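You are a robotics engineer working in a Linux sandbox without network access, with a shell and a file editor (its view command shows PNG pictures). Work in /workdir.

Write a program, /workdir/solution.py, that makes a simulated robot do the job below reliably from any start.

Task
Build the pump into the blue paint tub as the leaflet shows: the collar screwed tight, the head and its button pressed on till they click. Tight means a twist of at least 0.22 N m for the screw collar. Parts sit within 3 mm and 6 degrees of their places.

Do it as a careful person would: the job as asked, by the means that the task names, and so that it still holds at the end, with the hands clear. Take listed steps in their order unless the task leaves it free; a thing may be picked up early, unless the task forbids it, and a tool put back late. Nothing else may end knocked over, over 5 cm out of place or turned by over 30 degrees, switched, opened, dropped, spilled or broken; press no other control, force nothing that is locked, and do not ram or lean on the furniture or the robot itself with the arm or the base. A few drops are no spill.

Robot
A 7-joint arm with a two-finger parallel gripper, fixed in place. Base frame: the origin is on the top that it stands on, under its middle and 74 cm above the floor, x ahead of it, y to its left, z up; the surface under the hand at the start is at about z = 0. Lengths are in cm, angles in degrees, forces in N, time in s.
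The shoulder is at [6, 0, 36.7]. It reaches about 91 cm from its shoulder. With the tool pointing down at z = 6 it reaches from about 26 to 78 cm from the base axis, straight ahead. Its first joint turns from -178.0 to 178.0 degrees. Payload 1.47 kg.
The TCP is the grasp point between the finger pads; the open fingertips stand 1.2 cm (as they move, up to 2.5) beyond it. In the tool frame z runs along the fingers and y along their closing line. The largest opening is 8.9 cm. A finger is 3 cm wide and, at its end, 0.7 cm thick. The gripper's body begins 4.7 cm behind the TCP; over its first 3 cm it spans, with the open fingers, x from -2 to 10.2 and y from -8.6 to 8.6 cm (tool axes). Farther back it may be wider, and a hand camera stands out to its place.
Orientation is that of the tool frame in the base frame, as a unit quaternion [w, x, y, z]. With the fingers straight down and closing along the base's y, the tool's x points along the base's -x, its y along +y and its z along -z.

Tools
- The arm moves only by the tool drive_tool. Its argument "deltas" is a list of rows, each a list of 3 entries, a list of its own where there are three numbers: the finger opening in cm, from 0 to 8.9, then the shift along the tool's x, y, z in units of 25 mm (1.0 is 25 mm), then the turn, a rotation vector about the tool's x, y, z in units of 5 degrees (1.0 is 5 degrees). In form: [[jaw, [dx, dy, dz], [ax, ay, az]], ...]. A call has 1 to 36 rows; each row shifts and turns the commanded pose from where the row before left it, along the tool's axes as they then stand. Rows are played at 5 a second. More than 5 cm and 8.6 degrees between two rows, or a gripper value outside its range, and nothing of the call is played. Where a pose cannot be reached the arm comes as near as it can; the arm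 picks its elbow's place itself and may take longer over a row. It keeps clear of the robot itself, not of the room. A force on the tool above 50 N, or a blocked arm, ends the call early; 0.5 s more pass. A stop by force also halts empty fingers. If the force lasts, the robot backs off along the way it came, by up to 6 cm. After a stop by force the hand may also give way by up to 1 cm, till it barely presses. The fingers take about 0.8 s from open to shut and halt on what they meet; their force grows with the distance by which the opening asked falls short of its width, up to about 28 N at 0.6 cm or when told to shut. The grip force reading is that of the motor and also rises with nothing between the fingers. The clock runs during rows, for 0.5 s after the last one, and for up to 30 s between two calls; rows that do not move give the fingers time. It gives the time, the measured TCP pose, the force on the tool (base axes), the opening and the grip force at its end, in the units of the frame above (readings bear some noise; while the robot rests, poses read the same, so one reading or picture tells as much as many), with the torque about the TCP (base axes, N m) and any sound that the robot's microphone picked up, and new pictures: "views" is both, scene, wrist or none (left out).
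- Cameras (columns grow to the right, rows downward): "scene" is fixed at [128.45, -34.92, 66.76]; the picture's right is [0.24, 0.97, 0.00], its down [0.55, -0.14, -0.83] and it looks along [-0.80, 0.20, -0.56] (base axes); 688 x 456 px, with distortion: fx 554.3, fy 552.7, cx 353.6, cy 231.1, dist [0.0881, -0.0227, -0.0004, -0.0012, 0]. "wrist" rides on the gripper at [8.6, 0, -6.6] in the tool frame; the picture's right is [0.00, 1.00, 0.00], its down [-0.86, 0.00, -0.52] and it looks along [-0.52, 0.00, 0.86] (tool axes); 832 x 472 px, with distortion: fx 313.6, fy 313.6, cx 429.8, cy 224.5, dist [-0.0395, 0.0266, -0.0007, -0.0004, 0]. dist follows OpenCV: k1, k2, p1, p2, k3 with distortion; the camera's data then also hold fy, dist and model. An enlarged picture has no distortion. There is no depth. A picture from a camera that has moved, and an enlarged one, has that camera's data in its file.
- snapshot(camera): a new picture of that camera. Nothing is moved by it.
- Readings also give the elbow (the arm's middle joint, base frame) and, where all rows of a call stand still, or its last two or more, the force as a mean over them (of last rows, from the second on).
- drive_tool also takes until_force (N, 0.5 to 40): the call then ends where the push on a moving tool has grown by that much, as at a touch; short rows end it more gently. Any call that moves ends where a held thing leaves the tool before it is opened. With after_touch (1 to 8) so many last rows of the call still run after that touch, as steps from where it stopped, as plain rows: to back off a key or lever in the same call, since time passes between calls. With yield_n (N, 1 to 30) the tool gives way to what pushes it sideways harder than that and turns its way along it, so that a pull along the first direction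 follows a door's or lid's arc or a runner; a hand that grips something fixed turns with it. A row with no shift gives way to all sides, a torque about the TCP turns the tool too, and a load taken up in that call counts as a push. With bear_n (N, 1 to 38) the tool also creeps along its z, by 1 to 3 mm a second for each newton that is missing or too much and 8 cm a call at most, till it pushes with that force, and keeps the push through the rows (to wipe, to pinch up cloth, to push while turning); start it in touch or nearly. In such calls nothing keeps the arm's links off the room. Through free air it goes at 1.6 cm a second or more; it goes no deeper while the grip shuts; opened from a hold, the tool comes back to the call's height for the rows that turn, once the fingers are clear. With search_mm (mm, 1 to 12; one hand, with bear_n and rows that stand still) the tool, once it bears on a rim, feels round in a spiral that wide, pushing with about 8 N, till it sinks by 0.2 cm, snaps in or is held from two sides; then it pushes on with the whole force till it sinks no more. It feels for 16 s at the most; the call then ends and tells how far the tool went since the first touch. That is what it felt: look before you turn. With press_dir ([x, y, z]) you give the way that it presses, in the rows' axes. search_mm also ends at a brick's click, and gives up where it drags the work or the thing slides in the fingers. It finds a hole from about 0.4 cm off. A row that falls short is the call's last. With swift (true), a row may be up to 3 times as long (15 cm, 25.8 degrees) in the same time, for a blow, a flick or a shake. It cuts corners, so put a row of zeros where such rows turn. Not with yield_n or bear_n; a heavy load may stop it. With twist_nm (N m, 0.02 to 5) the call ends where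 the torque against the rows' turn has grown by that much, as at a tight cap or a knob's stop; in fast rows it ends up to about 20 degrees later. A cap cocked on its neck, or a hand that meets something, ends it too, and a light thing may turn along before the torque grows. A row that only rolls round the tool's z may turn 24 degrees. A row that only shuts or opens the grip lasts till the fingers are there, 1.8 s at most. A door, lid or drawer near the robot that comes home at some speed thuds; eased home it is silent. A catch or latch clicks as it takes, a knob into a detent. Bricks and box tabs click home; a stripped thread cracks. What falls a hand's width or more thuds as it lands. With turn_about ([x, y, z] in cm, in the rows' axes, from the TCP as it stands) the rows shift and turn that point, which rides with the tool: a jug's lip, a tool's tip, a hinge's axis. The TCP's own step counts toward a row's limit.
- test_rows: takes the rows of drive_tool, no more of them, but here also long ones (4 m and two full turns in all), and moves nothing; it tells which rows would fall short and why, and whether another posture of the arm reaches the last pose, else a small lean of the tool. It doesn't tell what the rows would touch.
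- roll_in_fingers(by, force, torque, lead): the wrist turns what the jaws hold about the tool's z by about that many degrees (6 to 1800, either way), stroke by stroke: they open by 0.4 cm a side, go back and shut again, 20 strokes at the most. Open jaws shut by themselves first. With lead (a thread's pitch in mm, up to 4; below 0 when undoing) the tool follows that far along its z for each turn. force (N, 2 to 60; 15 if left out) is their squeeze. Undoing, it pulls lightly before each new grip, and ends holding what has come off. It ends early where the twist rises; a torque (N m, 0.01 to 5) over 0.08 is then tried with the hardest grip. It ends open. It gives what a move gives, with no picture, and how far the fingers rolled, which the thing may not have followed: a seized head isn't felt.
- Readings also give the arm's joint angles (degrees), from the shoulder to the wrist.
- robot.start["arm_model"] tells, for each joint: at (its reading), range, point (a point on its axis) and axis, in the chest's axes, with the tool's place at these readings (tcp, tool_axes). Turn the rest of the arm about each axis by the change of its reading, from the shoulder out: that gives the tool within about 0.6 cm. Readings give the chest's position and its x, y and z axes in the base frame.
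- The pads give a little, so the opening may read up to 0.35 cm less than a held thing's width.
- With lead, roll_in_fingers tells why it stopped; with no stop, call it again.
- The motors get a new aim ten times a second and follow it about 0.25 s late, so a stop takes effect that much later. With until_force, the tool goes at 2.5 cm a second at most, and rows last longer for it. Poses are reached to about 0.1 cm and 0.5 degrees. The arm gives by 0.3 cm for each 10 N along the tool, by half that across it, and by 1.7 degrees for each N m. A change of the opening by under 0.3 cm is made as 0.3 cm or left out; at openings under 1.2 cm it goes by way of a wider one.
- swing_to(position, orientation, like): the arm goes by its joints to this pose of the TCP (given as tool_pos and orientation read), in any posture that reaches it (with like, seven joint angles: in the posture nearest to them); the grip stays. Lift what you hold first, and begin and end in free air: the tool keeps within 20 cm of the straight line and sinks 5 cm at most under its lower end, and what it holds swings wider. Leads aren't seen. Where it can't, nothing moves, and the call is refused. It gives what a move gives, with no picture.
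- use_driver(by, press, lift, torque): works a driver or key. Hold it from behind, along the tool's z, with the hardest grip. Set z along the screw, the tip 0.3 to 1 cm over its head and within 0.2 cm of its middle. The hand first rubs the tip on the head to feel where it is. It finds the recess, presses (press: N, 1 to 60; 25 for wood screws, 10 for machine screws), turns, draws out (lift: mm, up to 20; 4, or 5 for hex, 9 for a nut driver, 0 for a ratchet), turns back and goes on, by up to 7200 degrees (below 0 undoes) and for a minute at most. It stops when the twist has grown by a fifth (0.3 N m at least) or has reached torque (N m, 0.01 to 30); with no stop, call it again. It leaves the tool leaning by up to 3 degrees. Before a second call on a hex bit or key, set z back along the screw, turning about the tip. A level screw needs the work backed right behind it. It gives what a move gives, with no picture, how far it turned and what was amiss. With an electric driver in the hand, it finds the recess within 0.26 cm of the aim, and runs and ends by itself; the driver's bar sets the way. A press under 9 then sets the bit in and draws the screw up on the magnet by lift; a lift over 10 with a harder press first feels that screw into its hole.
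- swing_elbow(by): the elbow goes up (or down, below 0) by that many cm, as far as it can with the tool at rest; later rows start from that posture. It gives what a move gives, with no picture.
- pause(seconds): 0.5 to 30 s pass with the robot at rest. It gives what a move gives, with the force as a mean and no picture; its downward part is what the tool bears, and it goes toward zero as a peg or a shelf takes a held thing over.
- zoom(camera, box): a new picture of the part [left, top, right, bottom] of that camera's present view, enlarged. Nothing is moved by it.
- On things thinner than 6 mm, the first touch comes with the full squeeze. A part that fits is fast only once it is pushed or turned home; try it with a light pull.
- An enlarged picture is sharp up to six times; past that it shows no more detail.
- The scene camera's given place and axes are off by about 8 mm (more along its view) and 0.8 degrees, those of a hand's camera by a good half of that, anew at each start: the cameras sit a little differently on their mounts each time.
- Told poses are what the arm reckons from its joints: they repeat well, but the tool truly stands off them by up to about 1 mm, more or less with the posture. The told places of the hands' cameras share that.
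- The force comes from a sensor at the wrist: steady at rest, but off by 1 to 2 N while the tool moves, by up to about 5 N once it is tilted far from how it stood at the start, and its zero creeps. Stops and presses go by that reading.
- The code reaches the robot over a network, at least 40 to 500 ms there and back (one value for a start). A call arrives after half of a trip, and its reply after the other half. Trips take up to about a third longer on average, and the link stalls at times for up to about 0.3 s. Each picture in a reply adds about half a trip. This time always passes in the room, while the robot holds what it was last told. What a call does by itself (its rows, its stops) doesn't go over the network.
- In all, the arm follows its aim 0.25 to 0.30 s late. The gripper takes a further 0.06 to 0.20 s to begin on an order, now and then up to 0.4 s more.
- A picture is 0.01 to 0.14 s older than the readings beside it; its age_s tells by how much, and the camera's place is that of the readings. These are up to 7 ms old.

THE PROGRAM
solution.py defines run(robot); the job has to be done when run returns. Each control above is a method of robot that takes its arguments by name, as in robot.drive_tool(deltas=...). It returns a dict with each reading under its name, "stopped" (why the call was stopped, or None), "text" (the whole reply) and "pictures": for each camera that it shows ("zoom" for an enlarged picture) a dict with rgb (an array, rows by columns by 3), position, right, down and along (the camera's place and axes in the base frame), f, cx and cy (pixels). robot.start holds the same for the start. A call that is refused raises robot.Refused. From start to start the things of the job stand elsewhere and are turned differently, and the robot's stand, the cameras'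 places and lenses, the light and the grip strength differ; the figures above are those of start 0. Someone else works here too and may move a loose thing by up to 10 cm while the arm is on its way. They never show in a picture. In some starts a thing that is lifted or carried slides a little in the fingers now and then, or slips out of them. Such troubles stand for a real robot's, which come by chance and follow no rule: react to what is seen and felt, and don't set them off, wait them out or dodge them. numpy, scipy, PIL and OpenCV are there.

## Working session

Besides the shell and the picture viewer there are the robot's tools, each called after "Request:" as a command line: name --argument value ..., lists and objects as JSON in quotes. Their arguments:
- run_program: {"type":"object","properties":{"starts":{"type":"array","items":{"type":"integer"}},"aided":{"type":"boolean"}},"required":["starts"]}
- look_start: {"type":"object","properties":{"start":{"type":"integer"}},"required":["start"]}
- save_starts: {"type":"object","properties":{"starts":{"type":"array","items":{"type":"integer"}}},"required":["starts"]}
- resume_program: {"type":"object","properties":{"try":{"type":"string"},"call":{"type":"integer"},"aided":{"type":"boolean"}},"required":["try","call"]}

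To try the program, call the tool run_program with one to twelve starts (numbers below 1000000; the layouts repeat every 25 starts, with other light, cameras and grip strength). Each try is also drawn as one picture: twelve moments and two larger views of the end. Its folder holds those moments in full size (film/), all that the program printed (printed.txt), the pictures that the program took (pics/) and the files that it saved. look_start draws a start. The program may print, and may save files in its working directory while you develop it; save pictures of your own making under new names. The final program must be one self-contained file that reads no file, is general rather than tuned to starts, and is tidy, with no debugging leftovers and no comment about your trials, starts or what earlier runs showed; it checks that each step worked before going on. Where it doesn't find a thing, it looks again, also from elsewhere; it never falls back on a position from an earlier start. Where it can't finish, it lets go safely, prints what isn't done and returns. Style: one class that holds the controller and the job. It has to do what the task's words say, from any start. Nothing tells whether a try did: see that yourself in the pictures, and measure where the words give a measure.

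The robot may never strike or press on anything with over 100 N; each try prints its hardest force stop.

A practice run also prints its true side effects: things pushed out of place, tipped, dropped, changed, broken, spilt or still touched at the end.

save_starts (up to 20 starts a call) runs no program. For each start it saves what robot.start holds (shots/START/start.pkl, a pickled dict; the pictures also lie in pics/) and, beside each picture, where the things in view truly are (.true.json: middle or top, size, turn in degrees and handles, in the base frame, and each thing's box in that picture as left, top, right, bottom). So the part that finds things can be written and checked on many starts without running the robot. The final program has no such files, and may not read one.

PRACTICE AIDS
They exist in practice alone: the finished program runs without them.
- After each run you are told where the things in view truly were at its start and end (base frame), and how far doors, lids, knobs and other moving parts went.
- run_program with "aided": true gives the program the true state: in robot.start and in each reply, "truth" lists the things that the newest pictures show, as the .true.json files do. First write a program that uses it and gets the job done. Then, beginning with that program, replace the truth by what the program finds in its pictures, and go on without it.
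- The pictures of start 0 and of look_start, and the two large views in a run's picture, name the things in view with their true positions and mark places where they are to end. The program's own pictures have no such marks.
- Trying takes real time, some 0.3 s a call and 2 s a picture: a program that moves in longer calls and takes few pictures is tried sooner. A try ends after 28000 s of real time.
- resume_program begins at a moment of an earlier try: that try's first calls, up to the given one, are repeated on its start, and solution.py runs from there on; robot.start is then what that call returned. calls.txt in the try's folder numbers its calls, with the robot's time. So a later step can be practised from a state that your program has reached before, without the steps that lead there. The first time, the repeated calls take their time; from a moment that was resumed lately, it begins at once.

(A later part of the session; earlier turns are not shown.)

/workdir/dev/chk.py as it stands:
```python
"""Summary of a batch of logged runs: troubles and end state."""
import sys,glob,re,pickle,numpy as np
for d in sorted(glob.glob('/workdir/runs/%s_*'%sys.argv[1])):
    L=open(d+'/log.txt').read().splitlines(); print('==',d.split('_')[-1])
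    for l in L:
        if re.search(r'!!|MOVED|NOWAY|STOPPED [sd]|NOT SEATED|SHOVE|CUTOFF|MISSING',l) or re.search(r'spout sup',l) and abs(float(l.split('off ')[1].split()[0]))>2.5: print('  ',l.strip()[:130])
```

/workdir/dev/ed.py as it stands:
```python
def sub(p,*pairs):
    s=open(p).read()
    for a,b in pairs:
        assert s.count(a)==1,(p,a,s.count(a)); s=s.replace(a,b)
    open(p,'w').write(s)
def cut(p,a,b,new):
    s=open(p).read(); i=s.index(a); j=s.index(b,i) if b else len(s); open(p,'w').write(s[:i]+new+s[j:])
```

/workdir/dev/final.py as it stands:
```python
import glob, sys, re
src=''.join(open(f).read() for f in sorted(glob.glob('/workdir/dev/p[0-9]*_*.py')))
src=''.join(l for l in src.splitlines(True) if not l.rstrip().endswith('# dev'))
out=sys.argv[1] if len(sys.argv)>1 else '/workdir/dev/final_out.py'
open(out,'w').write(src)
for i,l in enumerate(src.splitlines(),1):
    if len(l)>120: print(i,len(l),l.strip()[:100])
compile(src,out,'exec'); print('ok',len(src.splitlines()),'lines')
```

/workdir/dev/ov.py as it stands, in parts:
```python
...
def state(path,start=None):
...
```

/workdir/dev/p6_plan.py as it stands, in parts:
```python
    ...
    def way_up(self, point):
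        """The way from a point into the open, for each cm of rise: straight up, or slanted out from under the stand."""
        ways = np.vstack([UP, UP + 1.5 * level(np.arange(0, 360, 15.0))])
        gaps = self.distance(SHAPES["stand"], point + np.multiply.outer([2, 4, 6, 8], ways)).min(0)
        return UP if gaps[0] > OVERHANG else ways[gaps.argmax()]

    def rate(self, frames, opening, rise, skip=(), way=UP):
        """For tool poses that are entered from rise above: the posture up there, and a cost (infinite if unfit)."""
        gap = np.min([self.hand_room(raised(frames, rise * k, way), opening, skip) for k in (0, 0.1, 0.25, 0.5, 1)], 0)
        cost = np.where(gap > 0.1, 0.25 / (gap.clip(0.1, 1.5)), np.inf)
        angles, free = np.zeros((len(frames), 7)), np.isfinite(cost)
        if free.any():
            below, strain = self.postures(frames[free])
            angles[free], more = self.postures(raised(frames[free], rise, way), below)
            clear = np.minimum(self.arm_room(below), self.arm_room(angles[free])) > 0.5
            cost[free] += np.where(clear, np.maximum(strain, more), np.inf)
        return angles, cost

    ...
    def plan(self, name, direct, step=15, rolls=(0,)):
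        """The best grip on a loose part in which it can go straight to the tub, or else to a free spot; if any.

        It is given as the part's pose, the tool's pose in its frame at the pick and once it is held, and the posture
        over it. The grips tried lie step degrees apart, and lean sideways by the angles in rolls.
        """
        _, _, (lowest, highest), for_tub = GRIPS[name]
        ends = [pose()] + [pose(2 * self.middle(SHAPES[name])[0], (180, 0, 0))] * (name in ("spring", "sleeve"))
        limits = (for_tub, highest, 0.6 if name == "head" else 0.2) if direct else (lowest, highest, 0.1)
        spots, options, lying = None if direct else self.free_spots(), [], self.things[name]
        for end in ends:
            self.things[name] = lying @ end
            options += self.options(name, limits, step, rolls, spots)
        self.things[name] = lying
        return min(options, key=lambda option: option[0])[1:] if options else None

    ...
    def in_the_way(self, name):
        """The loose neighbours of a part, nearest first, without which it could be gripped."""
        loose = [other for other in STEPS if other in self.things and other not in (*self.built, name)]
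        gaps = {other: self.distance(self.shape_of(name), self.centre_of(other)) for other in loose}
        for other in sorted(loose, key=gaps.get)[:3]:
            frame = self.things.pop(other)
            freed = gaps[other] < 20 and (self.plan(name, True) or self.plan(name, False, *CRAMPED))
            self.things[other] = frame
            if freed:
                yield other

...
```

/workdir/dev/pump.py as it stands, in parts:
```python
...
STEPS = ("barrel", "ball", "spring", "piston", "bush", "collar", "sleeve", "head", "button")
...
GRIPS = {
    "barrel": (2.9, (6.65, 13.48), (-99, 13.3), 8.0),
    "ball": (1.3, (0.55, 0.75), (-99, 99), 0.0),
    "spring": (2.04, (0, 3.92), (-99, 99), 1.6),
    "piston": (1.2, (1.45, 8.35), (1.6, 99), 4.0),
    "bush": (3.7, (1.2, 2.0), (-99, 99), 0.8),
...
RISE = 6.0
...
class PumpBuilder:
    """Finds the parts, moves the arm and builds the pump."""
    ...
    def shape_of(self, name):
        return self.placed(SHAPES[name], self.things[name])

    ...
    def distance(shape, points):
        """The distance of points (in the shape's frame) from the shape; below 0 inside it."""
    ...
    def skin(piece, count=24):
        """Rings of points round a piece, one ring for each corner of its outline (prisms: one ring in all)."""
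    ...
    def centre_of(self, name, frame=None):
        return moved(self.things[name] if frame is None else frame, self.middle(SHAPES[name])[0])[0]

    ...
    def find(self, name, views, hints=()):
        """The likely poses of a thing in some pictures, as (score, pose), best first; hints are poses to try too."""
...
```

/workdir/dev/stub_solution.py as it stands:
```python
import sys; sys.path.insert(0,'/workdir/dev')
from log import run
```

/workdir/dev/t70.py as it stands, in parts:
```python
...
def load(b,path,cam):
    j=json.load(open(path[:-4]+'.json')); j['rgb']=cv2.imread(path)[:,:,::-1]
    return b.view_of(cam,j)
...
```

View /workdir/runs/062_start162/film.png

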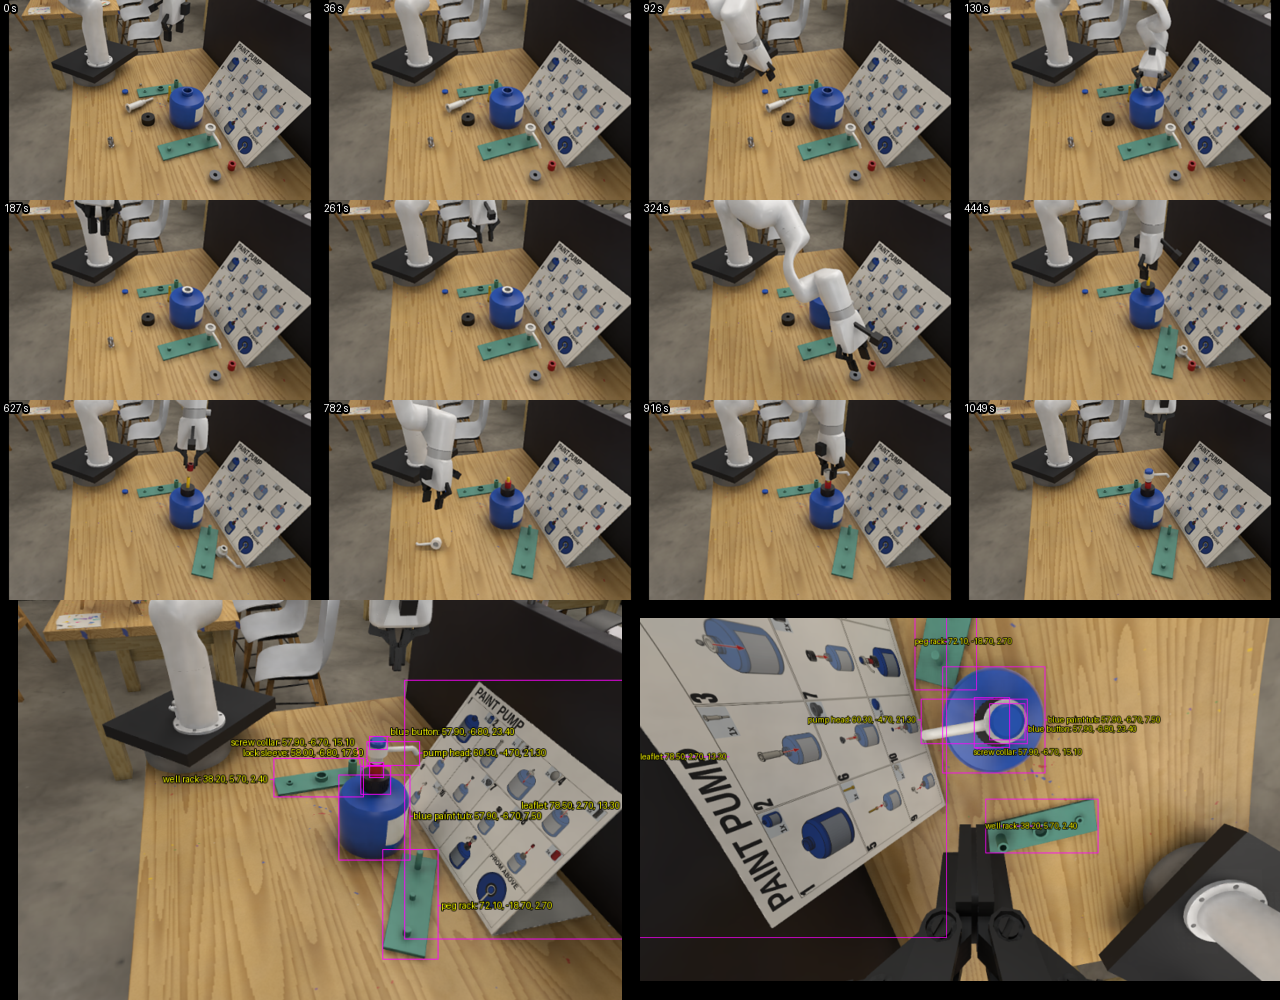

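```bash
cd /workdir; ls runs/062_start162/film; ls runs/062_start162/pics | grep -c png; ls runs/062_start162/pics | head -6; cat dev/t70.py; cat dev/mont.py; head -c 900 $(ls runs/062_start162/pics/*.json | sed -n 20p)
```

```text
00_0s.png
01_36s.png
02_92s.png
03_130s.png
04_187s.png
05_261s.png
06_324s.png
07_444s.png
08_627s.png
09_782s.png
10_916s.png
11_1049s.png
153
000_scene.json
000_scene.png
000_wrist.json
000_wrist.png
001_zoom.json
001_zoom.png
import sys; sys.path.insert(0,'/workdir/dev')
from ov import *
import json
def load(b,path,cam):
    j=json.load(open(path[:-4]+'.json')); j['rgb']=cv2.imread(path)[:,:,::-1]
    return b.view_of(cam,j)
if __name__=='__main__':
    b=PumpBuilder(Fake(2)); P=sorted(glob.glob('/workdir/runs/049_start127/pics/*_zoom.png'))
    sc=load(b,P[0],'scene'); V=[load(b,p,'wrist') for p in P[1:6]]
    t=b.find('tub',[sc]); print([(round(s,2),f[:3,3]) for s,f in t[:3]])
    tub=t[0][1]; shape=SHAPES['tub']; ims=[]
    ims+= [draw(b,v,[b.placed(shape,tub)]) for v in V]
    tub=b.fit(shape,tub,V,[3,3,0,0,0,0],4); print(tub[:3,3],[round(b.support(shape,tub,[v]),2) for v in V])
    for _ in range(2):
        tub=b.fit(shape,tub,V,[2,2,.15,0,0,0],2,mount_play=[.5]*6); m=b.mounts['wrist']
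        print(tub[:3,3],[round(b.support(shape,tub,[v]),2) for v in V],m[:3,3],turn_between(pose(),m))
    ims=[draw(b,v,[b.placed(shape,tub)]) for v in [sc]+V]
    for k,im in enumerate(ims): cv2.imwrite(f'/workdir/viz/t{k}.png',im)
import sys, cv2, numpy as np, pickle, os
def load(f):
    if f.endswith('.pkl'): return pickle.load(open(f,'rb'))['pic']['rgb'][:,:,::-1].copy()
    return cv2.imread(f)
def mont(fs,cols=3,w=520,crop=1.0,out='/workdir/viz/a.png',label=True):
    ims=[]
    for f in fs:
        im=load(f) if isinstance(f,str) else f
        H,W=im.shape[:2]; c=int(W*(1-crop)/2); im=im[:,c:W-c]
        im=cv2.resize(im,(w,int(round(im.shape[0]*w/im.shape[1]))),interpolation=cv2.INTER_AREA)
        if label and isinstance(f,str): cv2.putText(im,os.path.basename(f)[:-4],(4,14),0,.5,(0,255,255),1)
        ims.append(im)
    h=max(i.shape[0] for i in ims); ims=[cv2.copyMakeBorder(i,0,h-i.shape[0],0,0,0) for i in ims]
    while len(ims)%cols: ims.append(np.zeros_like(ims[0]))
    cv2.imwrite(out,np.vstack([np.hstack(ims[i:i+cols]) for i in range(0,len(ims),cols)]))
if __name__=='__main__': mont(sys.argv[4:],int(sys.argv[1]),int(sys.argv[2]),float(sys.argv[3]))
{"position": [87.43, -75.48, 68.34], "right": [0.8652, 0.5015, 0.0], "down": [0.3115, -0.5374, -0.7836], "along": [-0.393, 0.678, -0.6212], "f": 1789.2, "cx": 173.3, "cy": 234.6, "age_s": 0.04}
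```

```bash
cd /workdir && awk '$2>=305 && $2<=420 {printf "%s@%s:%s ", $1,$2,substr($4,1,5)}' runs/062_start162/calls.txt; echo; python - <<'EOF'
import json,glob,numpy as np
L=[l.split() for l in open('/workdir/runs/062_start162/calls.txt') if l[0].isdigit()]
Z=[l for l in L if l[3]=='zoom']; P=sorted(glob.glob('/workdir/runs/062_start162/pics/*_zoom.json'))
print(len(Z),len(P))
for z,p in zip(Z,P):
    if 305<float(z[1])<420: j=json.load(open(p)); print(z[0],z[1],p[-13:-5],j['position'],np.round(j['along'],2),round(j['f']))
EOF
```

```text
237@305.5:drive 238@305.6:zoom 239@305.8:zoom 240@306.0:zoom 241@308.1:swing 242@309.0:swing 243@310.1:pause 244@310.2:zoom 245@313.8:swing 246@314.9:pause 247@315.0:zoom 248@318.4:drive 249@321.9:swing 250@323.0:pause 251@323.1:zoom 252@324.3:drive 253@325.2:drive 254@326.1:drive 255@328.5:drive 256@329.4:drive 257@330.1:drive 258@331.0:drive 259@332.2:drive 260@333.8:drive 261@335.2:drive 262@339.0:drive 263@339.1:zoom 264@341.0:swing 265@342.1:pause 266@342.2:zoom 267@345.9:swing 268@347.0:pause 269@347.1:zoom 270@350.1:drive 271@352.3:swing 272@353.4:pause 273@353.5:zoom 274@354.7:drive 275@355.5:drive 276@356.3:drive 277@358.7:drive 278@359.5:drive 279@360.3:drive 280@361.1:drive 281@362.3:drive 282@363.7:drive 283@365.3:drive 284@365.4:zoom 285@367.7:swing 286@368.9:swing 287@370.0:pause 288@370.8:drive 289@371.6:drive 290@372.4:drive 291@372.5:zoom 292@372.6:zoom 293@374.3:drive 294@375.1:drive 295@375.9:drive 296@376.7:drive 297@377.5:drive 298@378.3:drive 299@379.4:pause 300@380.5:drive 301@383.2:drive 302@383.3:zoom 303@383.4:zoom 304@385.1:drive 305@387.4:drive 306@387.5:zoom 307@387.6:zoom 308@387.9:zoom 309@389.5:swing 310@390.6:pause 311@390.7:zoom 312@393.2:swing 313@394.3:pause 314@394.4:zoom 315@397.3:drive 316@398.9:swing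 317@400.0:pause 318@400.1:zoom 319@401.3:drive 320@403.7:drive 321@404.5:drive 322@405.3:drive 323@406.1:drive 324@407.3:drive 325@409.2:drive 326@410.9:drive 327@410.9:zoom 328@413.1:swing 329@414.4:swing 330@415.4:pause 331@416.4:drive 332@416.5:zoom 333@416.7:zoom 334@418.3:drive 335@419.1:drive 336@419.9:drive 
151 151
238 305.6 272_zoom [62.25, -14.22, 31.68] [-0.26  0.45 -0.86] 661
239 305.8 273_zoom [87.43, -75.48, 68.34] [-0.39  0.68 -0.62] 2688
240 306.0 274_zoom [87.43, -75.48, 68.34] [-0.39  0.68 -0.62] 1789
244 310.2 279_zoom [79.26, -28.56, 38.29] [-0.2   0.17 -0.97] 569
247 315.0 282_zoom [66.02, -32.56, 18.88] [ 0.73  0.27 -0.63] 1080
251 323.1 286_zoom [82.9, -29.15, 19.92] [-0.02  0.   -1.  ] 1206
263 339.1 299_zoom [87.43, -75.48, 68.34] [-0.39  0.68 -0.62] 1789
266 342.2 303_zoom [79.31, -28.29, 38.28] [-0.24  0.09 -0.97] 568
269 347.1 306_zoom [67.4, -27.67, 18.93] [ 0.6   0.5  -0.63] 1084
273 353.5 310_zoom [82.27, -23.56, 19.01] [-0.13  0.14 -0.98] 1193
284 365.4 322_zoom [87.43, -75.48, 68.34] [-0.39  0.68 -0.62] 1789
291 372.5 329_zoom [59.98, -10.31, 35.92] [-0.1   0.16 -0.98] 707
292 372.6 330_zoom [87.43, -75.48, 68.34] [-0.39  0.68 -0.62] 2846
302 383.3 341_zoom [61.19, -12.53, 27.49] [-0.12  0.2  -0.97] 398
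303 383.4 342_zoom [87.43, -75.48, 68.34] [-0.39  0.68 -0.62] 1831
306 387.5 345_zoom [61.18, -12.41, 36.77] [-0.12  0.19 -0.97] 1038
307 387.6 346_zoom [87.43, -75.48, 68.34] [-0.39  0.68 -0.62] 2775
308 387.9 347_zoom [87.43, -75.48, 68.34] [-0.39  0.68 -0.62] 1789
311 390.7 350_zoom [45.27, -17.15, 38.29] [-0.05  0.26 -0.97] 569
314 394.4 353_zoom [42.59, -30.42, 20.26] [ 0.13  0.76 -0.63] 931
318 400.1 358_zoom [52.7, -20.82, 15.92] [-0.45  0.26 -0.86] 830
327 410.9 367_zoom [87.43, -75.48, 68.34] [-0.39  0.68 -0.62] 1789
332 416.5 372_zoom [61.3, -12.44, 32.67] [-0.26  0.44 -0.86] 624
333 416.7 373_zoom [87.43, -75.48, 68.34] [-0.39  0.68 -0.62] 2816
```

```bash
cd /workdir/runs/062_start162/pics && python ../../../dev/mont.py 3 430 1 279_zoom.png 286_zoom.png 299_zoom.png 303_zoom.png 310_zoom.png 322_zoom.png 347_zoom.png 367_zoom.png ../film/07_444s.png
```

```text
(no output)
```

View /workdir/viz/a.png

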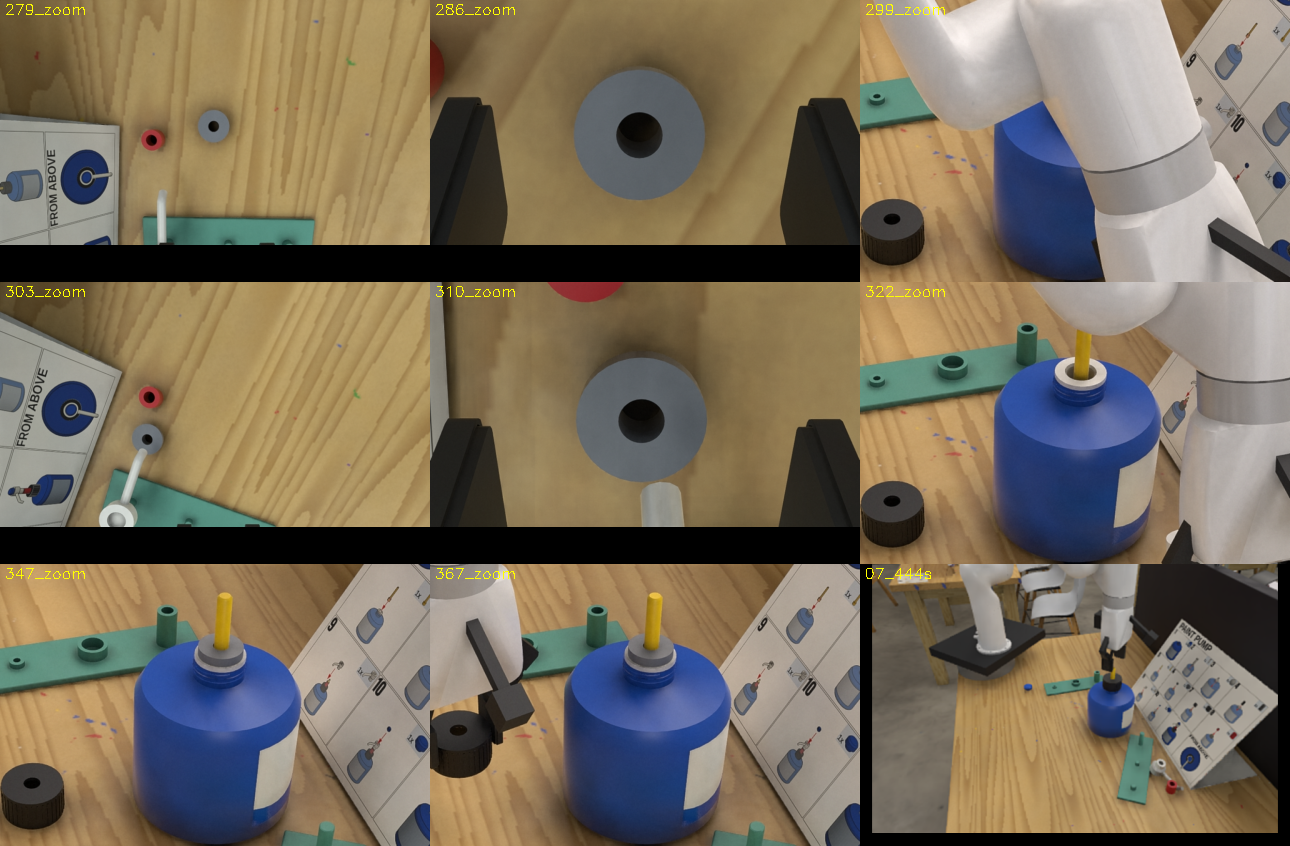

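```bash
cd /workdir && sed -n 1,105p dev/p4_arm.py; sed -n 139,218p dev/p4_arm.py; grep -l "MOVED \(peg\|well\|leaf\)" runs/*/log.txt | wc -l; grep "MOVED \(peg\|well\|leaf\)" runs/0[3-9]*/log.txt | cut -c1-150 | head
```

```text
    # The arm's geometry

    def chain(self, angles):
        """For sets of joint angles: the tool's pose, and a point on each joint's axis and that axis."""
        frame = np.tile(self.chest, (len(angles), 1, 1))
        points, axes = [], []
        for point, axis, change in zip(self.model["point"], unit(self.model["axis"]), (angles - self.model["at"]).T):
            points.append(frame[:, :3, :3] @ point + frame[:, :3, 3])
            axes.append(frame[:, :3, :3] @ axis)
            frame = frame @ pose(point, np.outer(change, axis)) @ pose(-point)
        tool = pose(self.model["tcp"])
        tool[:3, :3] = Rotation.from_matrix(self.model["tool_axes"].T).as_matrix()
        return frame @ tool, np.stack(points, 1), np.stack(axes, 1)

    def postures(self, frames, seed=None):
        """Joint angles for tool poses, with the elbow up, and for each a cost that is infinite if out of reach."""
        low, high = (self.model["range"] + [8, -8]).T
        low[3] = 34
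        if seed is None:
            swivel = heading(frames[:, :3, 3] - 25 * frames[:, :3, 2] - self.model["point"][0])
            roll = wrapped(swivel - heading(frames[:, :3, 1]) - 90)
            seed = np.c_[swivel, np.tile([20, 0, 100, 0, 60], (len(frames), 1)), roll]
        angles = np.broadcast_to(seed, (len(frames), 7)).astype(float)
        for _ in range(16):
            tool, points, axes = self.chain(angles)
            miss = np.c_[frames[:, :3, 3] - tool[:, :3, 3], 0.4 * turn_between(tool, frames)]
            effect = np.concatenate([np.radians(np.cross(axes, tool[:, None, :3, 3] - points)), 0.4 * axes], 2)
            back = np.clip(angles, low, high) - angles
            stiffness = np.where(back != 0, 1.0, 2e-4)
            stiffness[:, 2], back[:, 2] = 2e-4, -angles[:, 2]
            system = effect @ np.swapaxes(effect, 1, 2) + stiffness[:, None] * np.eye(7)
            step = np.linalg.solve(system, effect @ miss[..., None] + (stiffness * back)[..., None])[..., 0]
            angles = angles + step / np.maximum(1, abs(step).max(1, keepdims=True) / 25)
        reached = (np.linalg.norm(miss, axis=1) < 0.3) & np.all((angles > low - 3) & (angles < high + 3), 1)
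        reached &= abs(angles[:, 2]) < 55
        strain = (np.maximum(0, 1 - np.minimum(angles - low, high - angles) / 25) ** 2).sum(1)
        strain += (angles[:, 2] / 40) ** 2 + 0.3 * (angles[:, 4] / 90) ** 2 + 0.2 * (angles[:, 6] / 180) ** 2
        return angles, np.where(reached, strain, np.inf)

    @staticmethod
    def hand_spheres(opening):
        """Spheres (x, y, z, radius in the tool frame) that fill the fingers, the gripper and its camera."""
        tip, half = fingertip(opening), opening / 2
        pivot, root = np.array([3.5, -9.1]), np.array([half + 2.6, tip - 6.1])
        knuckle = pivot + 0.6 * (root - pivot) + 1.2 * unit(root - pivot)[::-1] * [1, -1]
        side = [(x, half + 0.35, tip - 0.35, 0.35) for x in (-1.15, -0.4, 0.4, 1.15)]
        side += [(x, half + 0.65, tip - back, 0.65) for x in (-0.85, 0, 0.85) for back in (1.2, 2.2, 3.2)]
        side += [(0, half + 1.3, tip - 4.7, 1.3), (0, *(root + [0.2, -0.6]), 1.5), (0, *knuckle, 1.7),
                 (0, 3, -7.8, 2.9), (0, 1.7, -11.5, 4.1), (-4.2, 1, -10.6, 2.6), (0, 4.5, -17, 3.3)]
        body = [(0, 0, -7.4, 2.7), (9.4, 0, -7.8, 2.9), (6, 0, -11, 2.4), (0, 0, -17, 5.2), (0, 0, -24, 6)]
        return np.vstack([side, np.array(side) * [1, -1, 1, 1], body])

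    def shape_of(self, name):
        return self.placed(SHAPES[name], self.things[name])

    def room(self, centres, radii, skip=()):
        """For each set of spheres, the least gap to the table and the things on it (8 cm at the most)."""
        gap = np.minimum(centres[..., 2] - radii, 8.0)
        gap[(gap > 0.1) & (gap < 1.5)] = 1.5
        for name, frame in self.things.items():
            if name not in skip and name != self.held:
                centre, size = self.middle(SHAPES[name])
                local = (centres - frame[:3, 3]) @ frame[:3, :3]
                near = np.linalg.norm(local - centre, axis=-1) - size - radii < gap
                reach = np.broadcast_to(radii, gap.shape)[near] + (0.4 if name in ("leaflet", "wall", "stand") else 0)
                gap[near] = np.minimum(gap[near], self.distance(SHAPES[name], local[near]) - reach)
        return gap.min(-1)

    def hand_room(self, frames, opening, skip=()):
        spheres = self.hand_spheres(opening)
        return self.room(moved(frames, spheres[:, :3]), spheres[:, 3], skip)

    def arm_room(self, angles):
        """The gap between the arm's links in these postures and all else."""
        _, shoulder, _, elbow, forearm, _, wrist = np.moveaxis(self.chain(angles)[1], 1, 0)
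        centres = [shoulder + k * (elbow - shoulder) for k in (0.6, 0.8)]
        centres += [elbow + k * (forearm - elbow) for k in (0, 0.2, 0.4, 0.6, 0.8, 1)] + [wrist]
        return self.room(np.stack(centres, 1), 7.0, skip=["column"])

    def part_room(self, name, frames, skip=()):
        """The gap between a part at these poses and all else."""
        rings = [self.skin(piece, 8) for piece in SHAPES[name]]
        points = np.vstack([np.vstack([ring, (ring[1:] + ring[:-1]) / 2]).reshape(-1, 3) for ring in rings])
        return self.room(moved(frames, points), 0.0, (name, *skip))

    def path_room(self, angles):
        """The gap that the arm, the hand and what it holds have in these postures."""
        frames = self.chain(angles)[0]
        gap = np.minimum(self.hand_room(frames, self.opening), self.arm_room(angles) + 1.5)
        return np.minimum(gap, self.part_room(self.held, frames @ self.hold)) if self.held else gap

    # Moving

    def note(self, reply):
        """Takes in the readings of a reply."""
        self.reading = reply
        self.angles = np.array(reply["joint angles"], float)
        self.tool = pose(reply["tool_pos"])
        self.tool[:3, :3] = Rotation.from_quat(np.roll(reply["orientation"], -1)).as_matrix()
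        self.clicked |= any(word in str(reply.get("heard")) for word in ("snap", "click"))
        if self.held:
            self.things[self.held] = self.tool @ self.hold
        return reply

    def ways_out(self, angles):
        """Ways from a posture into free air, as lists of postures: none, up, back, aside, and with the arm drawn in."""
        def lifted(start, by):
            return start + by * np.array([0, -1, 0, 0, 0, np.cos(np.radians(start[4])), 0])

        tool = self.chain(angles[None])[0][0]
        shifts = np.vstack([10 * UP, -12 * tool[:3, 2], 5 * level(np.arange(0, 360, 45.0)) + 4 * UP])
        above, behind, *around = self.postures(pose(shifts) @ tool, angles)[0]
        halfway = (angles + around) / 2
        aside = around[np.argmax(self.path_room(np.array(around)) + 2 * self.path_room(halfway))]
        drawn_in = np.r_[angles[0], DRAWN_IN, angles[6]]
        ways = [[], [lifted(angles, 10)], [lifted(angles, 22)], [above], [behind], [aside], [lifted(angles, 38)],
                [above, lifted(above, 22)], [aside, lifted(aside, 22)], [behind, drawn_in], [above, drawn_in],
                [aside, drawn_in]]
        low, high = self.model["range"].T
        return [way for way in ways if all(np.all((stop > low + 1) & (stop < high - 1)) for stop in way)]

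    def route(self, goal):
        """Postures on a clear way to a posture: straight by the joints, or with the arm raised in between."""
        ends = np.array([self.angles, goal])
        tips, room_at_ends = self.chain(ends)[0][:, :3, 3], self.path_room(ends)

        @functools.lru_cache(None)
        def leg(start, end):
            path = np.linspace(start, end, int(abs(np.subtract(end, start)).max() / 2.5) + 3)
            return self.path_room(path), np.linalg.norm(self.chain(path)[0][:, None, :3, 3] - tips, axis=2)

        pairs = itertools.product(enumerate(self.ways_out(self.angles)), enumerate(self.ways_out(goal)))
        pairs = sorted(pairs, key=lambda pair: pair[0][0] + pair[1][0])
        routes = [away + back[::-1] + [goal] for (_, away), (_, back) in pairs]
        for margin, growth in ((2.5, 0.1), (1.2, 0.03), (0.5, 0.0)):
            for stops in routes:
                legs = (leg(tuple(start), tuple(end)) for start, end in zip([self.angles] + stops, stops))
                if all(np.all(room > np.minimum(margin, (room_at_ends - 0.2 + growth * apart).min(1)))
                       for room, apart in legs):
                    return stops
        return None

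    def swing_once(self, frame, angles):
        """One swing by the joints to a pose and its posture; tells whether the robot took it."""
        turn = np.roll(Rotation.from_matrix(frame[:3, :3]).as_quat(), 1).tolist()
        try:
            self.note(self.robot.swing_to(position=frame[:3, 3].tolist(), orientation=turn, like=angles.tolist()))
        except self.robot.Refused:
            return False
        if self.reading["stopped"]:
            raise Setback(f"the arm was stopped on its way ({self.reading['stopped']})")
        self.check_hold()
        return True

    def swing(self, stops, target):
        """Swings the arm through free air by these postures to a pose; tells whether it got there.

        A swing that is long, or that the robot refuses, is split in two.
        """
        path = list(stops)
        for _ in range(60):
            length = abs(path[0] - self.angles)
            frame = target if len(path) == 1 else self.chain(path[0][None])[0][0]
            if length[:6].max() < 75 and self.swing_once(frame, path[0]):
                path.pop(0)
            elif length.max() > 50:
                path.insert(0, (path[0] + self.angles) / 2)
            else:
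                break
            if not path:
                self.note(self.robot.pause(seconds=0.5))
                return True
        return False

    def travel_to_best(self, frames, angles, cost):
        """Takes the tool to the cheapest of some poses that it has a clear way to."""
        for index in np.argsort(cost)[:min(8, np.isfinite(cost).sum())]:
            stops = self.route(angles[index])
            if stops and self.swing(stops, frames[index]):
                return
        raise Setback("no clear way for the arm")

    def travel(self, target, angles):
        self.travel_to_best([target], [angles], np.zeros(1))
0
```

```bash
cd /workdir && python - <<'EOF'
import sys,json; sys.path.insert(0,'dev')
from ed import *
sub('/workdir/dev/p6_plan.py',
('''    def rate(self, frames, opening, rise''','''    def neighbours(self, name):
        """The other parts on the map that are still loose."""
        return [other for other in STEPS if other in self.things and other not in (*self.built, name)]

    def overhung(self, name):
        """Whether a part would catch on another one as it is lifted, as it does under the head's spout."""
        rings = [self.skin(piece, 12) for piece in self.shape_of(name)]
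        points = np.vstack([np.linspace(ring[:-1], ring[1:], 8).reshape(-1, 3) for ring in rings])
        path = points + np.multiply.outer(np.arange(0, RISE, 0.4), self.way_up(self.centre_of(name)))[:, None]
        near = [other for other in self.neighbours(name) if self.distance(self.shape_of(other), points).min() < 8]
        gaps = [self.distance(self.shape_of(other), path).min(1) for other in near]
        return any(gap.min() < min(gap[0] - 0.3, 0.5) for gap in gaps)

    def rate(self, frames, opening, rise'''),
('''        _, _, (lowest, highest), for_tub = GRIPS[name]
''','''        if self.overhung(name):
            return None
        _, _, (lowest, highest), for_tub = GRIPS[name]
'''),
('''        loose = [other for other in STEPS if other in self.things and other not in (*self.built, name)]
        gaps = {other: self.distance(self.shape_of(name), self.centre_of(other)) for other in loose}
        for other in sorted(loose, key=gaps.get)[:3]:
''','''        gaps = {other: self.distance(self.shape_of(name), self.centre_of(other)) for other in self.neighbours(name)}
        for other in sorted(gaps, key=gaps.get)[:3]:
'''))
EOF
cat > dev/t81.py <<'EOF'
from t70 import *
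PumpBuilder.report=lambda *a:0
b=state(glob.glob('/workdir/runs/056_start137/*plan_bush.pkl')[0])[0]
v=load(b,'/workdir/runs/062_start162/pics/303_zoom.png','wrist')
for n in('bush','head'):
    f=b.find(n,[v])[0]; print(n,round(f[0],2),f[1][:3,3],b.things[n][:3,3])
    if n=='bush': b.things[n]=f[1]
t=time.time(); print('overhung',b.overhung('bush'),'%.3fs'%(time.time()-t),'in the way',list(b.in_the_way('bush')),'head grip',bool(b.plan('head',False)))
k=0
for f in sorted(glob.glob('/workdir/runs/0[3-9]*/v*_plan_*.pkl')):
    D=pickle.load(open(f,'rb')); n=f.split('plan_')[1][:-4]; b.things=D['things']; b.built=D['built']; k+=1
    if n in b.things and b.overhung(n): print(f[14:],{o:round(float(b.distance(b.shape_of(o),b.centre_of(n))),1) for o in b.neighbours(n) if b.distance(b.shape_of(o),b.centre_of(n))<7})
print(k)
EOF
cd dev && OMP_NUM_THREADS=1 python t81.py
```

```text
bush 1.14 [ 78.65 -19.62   0.  ] [ 78.94 -28.17   0.02]
head 1.31 [ 71.54 -14.23   3.81] [ 71.04 -13.72   4.11]
overhung True 0.003s in the way ['head'] head grip True
593
```

```bash
cd /workdir && python dev/final.py && cp dev/final_out.py dev/final_v9.py && cp dev/p[0-9]*_*.py dev/bak8/ && cp dev/stub_solution.py solution.py
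```

```text
ok 1963 lines
```

Request:
run_program --starts '[162,168,169,170]' --aided true

```text
start 162: the program ran to its end; ended at 788 s after 586 calls; force stops 0; side effects: none; picture: runs/063_start162/film.png
truly, at the start (base frame, cm): blue paint tub middle [57.8, -6.6, 7.5], turned 137.0 degrees; pump barrel middle [36.4, -8.9, 1.5], turned -21.0 degrees; valve ball middle [27.0, 4.5, 0.7], turned 54.0 degrees; pump spring middle [40.5, -34.3, 2.0], turned -152.0 degrees; pump piston middle [46.1, 0.5, 4.3], turned -133.0 degrees; guide bush middle [78.9, -28.0, 1.0], turned 165.0 degrees; lock sleeve middle [82.4, -21.4, 1.3], turned -22.0 degrees; screw collar middle [45.2, -16.4, 1.5], turned -127.0 degrees; pump head middle [73.4, -15.7, 5.6], turned 49.0 degrees; blue button middle [24.3, -4.9, 0.9], turned 30.0 degrees; well rack middle [38.2, 5.7, 2.4], turned -45.0 degrees; leaflet middle [78.4, 2.6, 13.3], turned -45.0 degrees; peg rack middle [65.8, -19.7, 2.7], turned -41.0 degrees
truly, at the end (base frame, cm): blue paint tub middle [57.8, -6.7, 7.5], turned 129.0 degrees; lock sleeve middle [57.9, -6.7, 17.9], turned -81.0 degrees; screw collar middle [57.8, -6.7, 15.1], turned 6.0 degrees; pump head middle [60.4, -4.7, 21.3], turned 129.0 degrees; blue button middle [57.9, -6.6, 23.4], turned 150.0 degrees; leaflet middle [78.4, 2.6, 13.3], turned -45.0 degrees; well rack middle [38.2, 5.7, 2.4], turned -45.0 degrees; peg rack middle [65.8, -19.8, 2.7], turned -41.0 degrees
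[584|788|1233|v64] DONE

start 168: the program ran to its end; ended at 853 s after 621 calls; force stops 0; side effects: none; picture: runs/063_start168/film.png
truly, at the start (base frame, cm): blue paint tub middle [41.8, 29.7, 7.5], turned -5.0 degrees; pump barrel middle [30.9, 42.9, 1.5], turned 62.0 degrees; pump spring middle [55.0, 20.6, 2.0], turned -86.0 degrees; pump piston middle [13.3, 51.2, 4.3], turned 79.0 degrees; guide bush middle [55.4, 32.5, 1.0], turned -163.0 degrees; lock sleeve middle [78.3, 14.5, 1.3], turned 145.0 degrees; screw collar middle [43.6, 7.6, 1.5], turned 159.0 degrees; pump head middle [67.3, 41.3, 5.6], turned 111.0 degrees; blue button middle [37.2, 17.7, 0.9], turned -54.0 degrees
truly, at the end (base frame, cm): blue paint tub middle [41.8, 29.6, 7.5], turned -12.0 degrees; lock sleeve middle [41.8, 29.6, 17.9], turned 101.0 degrees; screw collar middle [41.8, 29.6, 15.1], turned -79.0 degrees; pump head middle [41.2, 26.6, 21.3], turned -11.0 degrees; blue button middle [41.8, 29.7, 23.4], turned 156.0 degrees; well rack middle [23.0, 30.8, 2.4], turned 0.0 degrees; leaflet middle [42.6, 54.7, 13.3], turned 8.0 degrees
[190|255|294|v24] setback: the arm was stopped on its way (the held thing left the tool; the commanded pose is now the measured one)
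[621|852|1298|v72] DONE

start 169: the program ran to its end; ended at 975 s after 696 calls; force stops 0; side effects: none; picture: runs/063_start169/film.png
truly, at the start (base frame, cm): blue paint tub middle [44.1, 20.7, 7.5], turned 148.0 degrees; pump barrel middle [43.3, -3.1, 1.5], turned -177.0 degrees; valve ball middle [19.7, 28.7, 0.7], turned -36.0 degrees; pump spring middle [73.5, 38.9, 2.0], turned -143.0 degrees; pump piston middle [59.5, 23.2, 4.3], turned 91.0 degrees; guide bush middle [75.4, 16.4, 1.0], turned 10.0 degrees; lock sleeve middle [58.5, 18.9, 1.3], turned -26.0 degrees; screw collar middle [17.4, 16.0, 1.5], turned 140.0 degrees; pump head middle [70.3, 24.4, 5.6], turned 90.0 degrees; blue button middle [9.2, 27.0, 0.9], turned -61.0 degrees; well rack middle [28.0, 16.0, 2.4], turned 0.0 degrees; leaflet middle [48.0, 42.7, 13.3], turned 0.0 degrees
truly, at the end (base frame, cm): blue paint tub middle [44.0, 20.8, 7.5], turned 139.0 degrees; lock sleeve middle [43.9, 21.0, 17.9], turned -57.0 degrees; screw collar middle [44.0, 20.8, 15.1], turned 78.0 degrees; pump head middle [46.0, 23.4, 21.3], turned 139.0 degrees; blue button middle [44.0, 21.0, 23.4], turned -178.0 degrees; leaflet middle [48.0, 42.7, 13.3], turned 0.0 degrees; well rack middle [28.0, 16.0, 2.4], turned 0.0 degrees
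[274|368|414|v37] setback: the fingers met something beside the collar
[694|974|1707|v69] DONE

start 170: the program ran to its end; ended at 853 s after 569 calls; force stops 0; side effects: none; picture: runs/063_start170/film.png
truly, at the start (base frame, cm): blue paint tub middle [50.0, 7.3, 7.5], turned -145.0 degrees; pump barrel middle [68.2, 14.1, 1.5], turned 61.0 degrees; valve ball middle [57.8, 35.4, 0.7], turned 176.0 degrees; pump spring middle [58.7, -4.0, 2.0], turned 31.0 degrees; pump piston middle [55.7, 20.1, 4.3], turned -11.0 degrees; guide bush middle [43.2, 19.3, 1.0], turned 159.0 degrees; lock sleeve middle [31.5, -14.2, 1.3], turned -24.0 degrees; screw collar middle [49.6, 37.0, 1.5], turned 40.0 degrees; pump head middle [45.0, -15.7, 5.6], turned -43.0 degrees; blue button middle [84.8, 22.1, 0.9], turned 72.0 degrees; peg rack middle [41.4, -7.9, 2.7], turned -133.0 degrees; leaflet middle [74.0, -7.6, 13.3], turned -135.0 degrees; well rack middle [69.3, 25.4, 2.4], turned -135.0 degrees
truly, at the end (base frame, cm): blue paint tub middle [49.9, 7.4, 7.5], turned -148.0 degrees; lock sleeve middle [49.8, 7.3, 17.9], turned 66.0 degrees; screw collar middle [49.9, 7.4, 15.1], turned -134.0 degrees; pump head middle [48.2, 10.0, 21.3], turned -148.0 degrees; blue button middle [49.9, 7.3, 23.4], turned 177.0 degrees; peg rack middle [41.4, -7.9, 2.7], turned -133.0 degrees; leaflet middle [74.0, -7.6, 13.3], turned -135.0 degrees
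[568|852|1194|v63] DONE
```

```bash
cd /workdir && cp dev/final_v9.py solution.py && python dev/chk.py 063 | cut -c1-170; python - <<'EOF'
import pickle,glob
for d in ('056_start143','063_start168'):
    for f in (glob.glob('/workdir/runs/%s/v*_survey.pkl'%d)[0],sorted(glob.glob('/workdir/runs/%s/v*_spout.pkl'%d))[-1]):
        T=pickle.load(open(f,'rb'))['truth']; print(f[14:],[(n,T[n]['centre'],T[n]['yaw']) for n in('leaflet','well rack','peg rack')])
EOF
grep -n "== collar" -A9 runs/063_start169/log.txt | cut -c1-170 | head -30; grep -n "== bush" runs/063_start162/log.txt; ls runs/063_start162/*begin_bush*
```

```text
== start162
   [584|788|1233|v64] !! DONE
== start168
   STOPPED swing_to the held thing left the tool; the commanded pose is now the measured one [13.37, 50.58, 19.48] [-0.3, -0.1, -0.3]
   [190|255|294|v24] !! setback: the arm was stopped on its way (the held thing left the tool; the commanded pose is now the measured
   NOT SEATED 12.5
   NOT SEATED 12.5
   NOT SEATED 12.5
   MOVED leaflet [43.1, 57.4, 13.3] [42.6, 54.7, 13.3] 1.0 8.0 229
   [621|852|1298|v72] !! DONE
== start169
   [274|368|414|v37] !! setback: the fingers met something beside the collar
   [668|940|1661|v67] spout sup 0.81 off -2.9 err [-0.09  0.11  0.02] lean 2/0 yaw -0.6
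   [694|974|1707|v69] !! DONE
== start170
   MOVED collar [49.5, 37.0, 1.5] [43.9, 36.5, 1.5] 40.0 41.0 98
   CUTOFF head ['button'] 1s
   MOVED button [84.8, 22.0, 0.9] [84.8, 22.0, 6.8] 72.0 72.0 421
   MOVED button [84.8, 22.0, 6.8] [77.4, 24.1, 16.1] 72.0 72.0 422
   MOVED button [77.4, 24.1, 16.1] [63.5, 12.8, 37.9] 72.0 43.0 423
   MOVED button [63.5, 12.8, 37.9] [36.0, 11.2, 47.3] 43.0 37.0 424
   MOVED button [36.0, 11.2, 47.3] [51.5, -24.0, 23.3] 37.0 44.0 425
   MOVED button [51.5, -24.0, 23.3] [32.9, -36.1, 6.9] 44.0 56.0 426
   MOVED button [33.0, -36.1, 6.9] [33.0, -36.1, 0.9] 56.0 56.0 428
   [568|852|1194|v63] !! DONE
056_start143/v001_survey.pkl [('leaflet', [43.0, 57.7, 13.3], 0.0), ('well rack', [23.0, 31.0, 2.4], 0.0), ('peg rack', [67.1, 32.7, 2.7], 21.0)]
056_start143/v064_spout.pkl [('leaflet', [43.0, 57.7, 13.3], 0.0), ('well rack', [23.0, 31.0, 2.4], 0.0), ('peg rack', [67.2, 32.7, 2.7], 20.0)]
063_start168/v001_survey.pkl [('leaflet', [43.0, 57.7, 13.3], 0.0), ('well rack', [23.0, 31.0, 2.4], 0.0), ('peg rack', [67.1, 32.7, 2.7], 21.0)]
063_start168/v071_spout.pkl [('leaflet', [42.6, 54.7, 13.3], 8.0), ('well rack', [23.0, 30.8, 2.4], 0.0), ('peg rack', [67.1, 32.7, 2.7], 21.0)]
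69:[254|340|390|v33] == collar 262 238
70-   stack ['scene'] [-0.02 -0.02] 0.65 err [-0.12  0.07 -0.05] 
71-[261|349|400|v34] locate collar 1.44 ['0.89@0', '0.61@180', '0.22@90'] [17.32 16.04 -0.01] err [-0.08  0.04 -0.01] lean 0/0
72-   plan collar direct  lean 20 [-0.37  0.1   3.43] 0.3s
73-[266|356|406|v36] pick collar sup 0.96 d 0.04 err [-0.08  0.07 -0.02] lean 0/0 tool lean 20
74-[274|368|414|v37] !! setback: the fingers met something beside the collar
75:[275|375|418|v37] == collar 262 238
76-   stack ['scene'] [-0.02 -0.03] 0.67 err [-0.12  0.07 -0.05] 
77-[282|385|428|v38] locate collar 1.06 ['0.90@0', '0.62@180', '0.25@92'] [14.1  20.35 -0.03] err [-0.1   0.05 -0.03] lean 0/0
78-   plan collar direct  lean 40 [0.17 0.05 3.47] 0.3s
79-[286|393|434|v40] pick collar sup 0.93 d 0.02 err [-0.09  0.03 -0.03] lean 0/0 tool lean 40
80-   stack ['scene'] [-0.02 -0.03] 0.66 err [-0.12  0.06 -0.05] 
81-   REFUSED swing_to it found no way there; nothing moved [  26.   21.   12.  138.   13.   60. -166.] [ 44. -17.   0. 142. -57.  54. 114.] [44. 19. 34.]
82-   stack ['wrist', 'scene'] [-0.01 -0.03] 0.71 err [-0.11  0.06 -0.05] 
83-[306|422|467|v41] held collar sup ['0.83', '0.70'] err [-0.08  0.03 -0.07] lean 0/0 slid [-0.11  0.07 -0.02] [-0.   0.1 -0. ] | piston err [-0.   -0.04 -0.19] lean 1/0
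84-   entry [0. 0.] z 20.25 [-0.2  0.1  0.1] None
59:[222|285|331|v28] == bush 295 295
runs/063_start162/v028_begin_bush.pkl
```

```bash
cd /workdir && grep -n "v24\] !!" -A26 runs/063_start168/log.txt | cut -c1-190; sed -n 205,232p runs/063_start168/calls.txt | awk '{printf "%s@%s:%s ", $1,$2,substr($4,1,5)}'; ls runs/063_start168/ | grep "^v0\(2[4-9]\|3[0-3]\)" | tr '\n' ' '
```

```text
49:[190|255|294|v24] !! setback: the arm was stopped on its way (the held thing left the tool; the commanded pose is now the measured one)
50-[192|260|298|v24] == piston 262 229
51-   stack ['scene'] [ 0.02 -0.02] 0.85 err [ 0.02 -0.    0.02] 
52-[195|260|300|v25] seated piston 0.12/0.00 [-0.2  -0.21 12.53] err [ 21.88 -22.49  15.79] lean 0/92
53-   NOT SEATED 12.5
54-   stack ['scene'] [ 0.02 -0.02] 0.85 err [ 0.02 -0.    0.02] 
55-[201|264|306|v26] seated piston 0.19/0.00 [ 0.03 -0.   12.37] err [ 22.14 -22.18  15.63] lean 1/92
56-   NOT SEATED 12.5
57-   stack ['scene'] [ 0.02 -0.02] 0.84 err [ 0.02 -0.    0.02] 
58-[207|269|311|v27] seated piston 0.12/0.00 [-0.37  0.11 12.59] err [ 21.79 -22.21  15.85] lean 1/92
59-   NOT SEATED 12.5
60-   cutoff piston [] 3s
61-[213|279|324|v28] locate piston 1.19 ['0.83@92', '0.43@90', '0.20@0'] [15.36 51.4   1.16] err [-0.13 -0.02  0.03] lean 92/92
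62-   plan piston direct  NONE 0.1s
63-   plan piston REGRASP  lean 110 [0.   2.01 3.74] 0.4s
64-[218|286|330|v30] pick piston sup 0.84 d 0.05 err [-0.08 -0.04  0.02] lean 92/92 tool lean 18
65-   MOVED leaflet [43.1, 57.4, 13.3] [42.6, 54.7, 13.3] 1.0 8.0 229
66-[239|317|359|v31] locate piston 1.33 ['0.88@94', '0.55@93', '0.21@0'] [ 8.12 42.96  1.29] err [0.01 0.02 0.06] lean 94/94
67-   plan piston direct  lean 90 [0.  1.9 5.5] 0.5s
68-[243|325|364|v33] pick piston sup 0.91 d 0.08 err [-0.01 -0.06  0.05] lean 94/94 tool lean 4
69-   stack ['scene'] [ 0.02 -0.02] 0.85 err [ 0.02 -0.    0.02] 
70-   stack ['wrist', 'scene'] [ 0.04 -0.03] 0.86 err [ 0.04 -0.02  0.02] 
71-[261|344|385|v34] held piston sup ['0.69', '0.71'] err [0.01 0.01 0.  ] lean 1/1 slid [-0.14  0.03  0.21] [0.  0.8 0.1] | barrel err [ 0.02 -0.05 -0.01] lean 0/0
72-   entry [0. 0.] z 14.60 [-0.2  0.1  0.1] None
73-   lowered z 12.52 want 12.50 [-0.1  0.   1.1] None
74-   stack ['wrist', 'scene'] [-0.02  0.02] 0.77 err [0.02 0.   0.02] lea
75-[274|356|401|v35] seated piston 0.96/0.90 [-0.13  0.07 12.48] err [ 0.02 -0.05 -0.07] lean 0/0
205@268.7:zoom 206@268.8:zoom 207@269.0:zoom 208@274.0:swing 209@275.1:pause 210@275.2:zoom 211@277.7:swing 212@278.8:pause 213@278.9:zoom 214@282.6:drive 215@284.0:swing 216@285.2:swing 217@286.3:pause 218@286.4:zoom 219@287.6:drive 220@288.5:drive 221@289.3:drive 222@291.8:drive 223@292.6:drive 224@293.5:drive 225@294.3:drive 226@295.6:drive 227@297.2:drive 228@298.8:drive 229@301.5:swing 230@302.6:pause 231@306.0:drive 232@307.5:drive v024_begin_piston.pkl v025_seat_piston.pkl v025_seat_piston_0.jpg v025_seat_piston_1.jpg v026_seat_piston.pkl v026_seat_piston_0.jpg v026_seat_piston_1.jpg v027_seat_piston.pkl v027_seat_piston_0.jpg v027_seat_piston_1.jpg v028_loc_piston.pkl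 v028_loc_piston_0.jpg v029_plan_piston.pkl v030_pick_piston.pkl v030_pick_piston_0.jpg v031_loc_piston.pkl v031_loc_piston_0.jpg v032_plan_piston.pkl v033_pick_piston.pkl v033_pick_piston_0.jpg 
```

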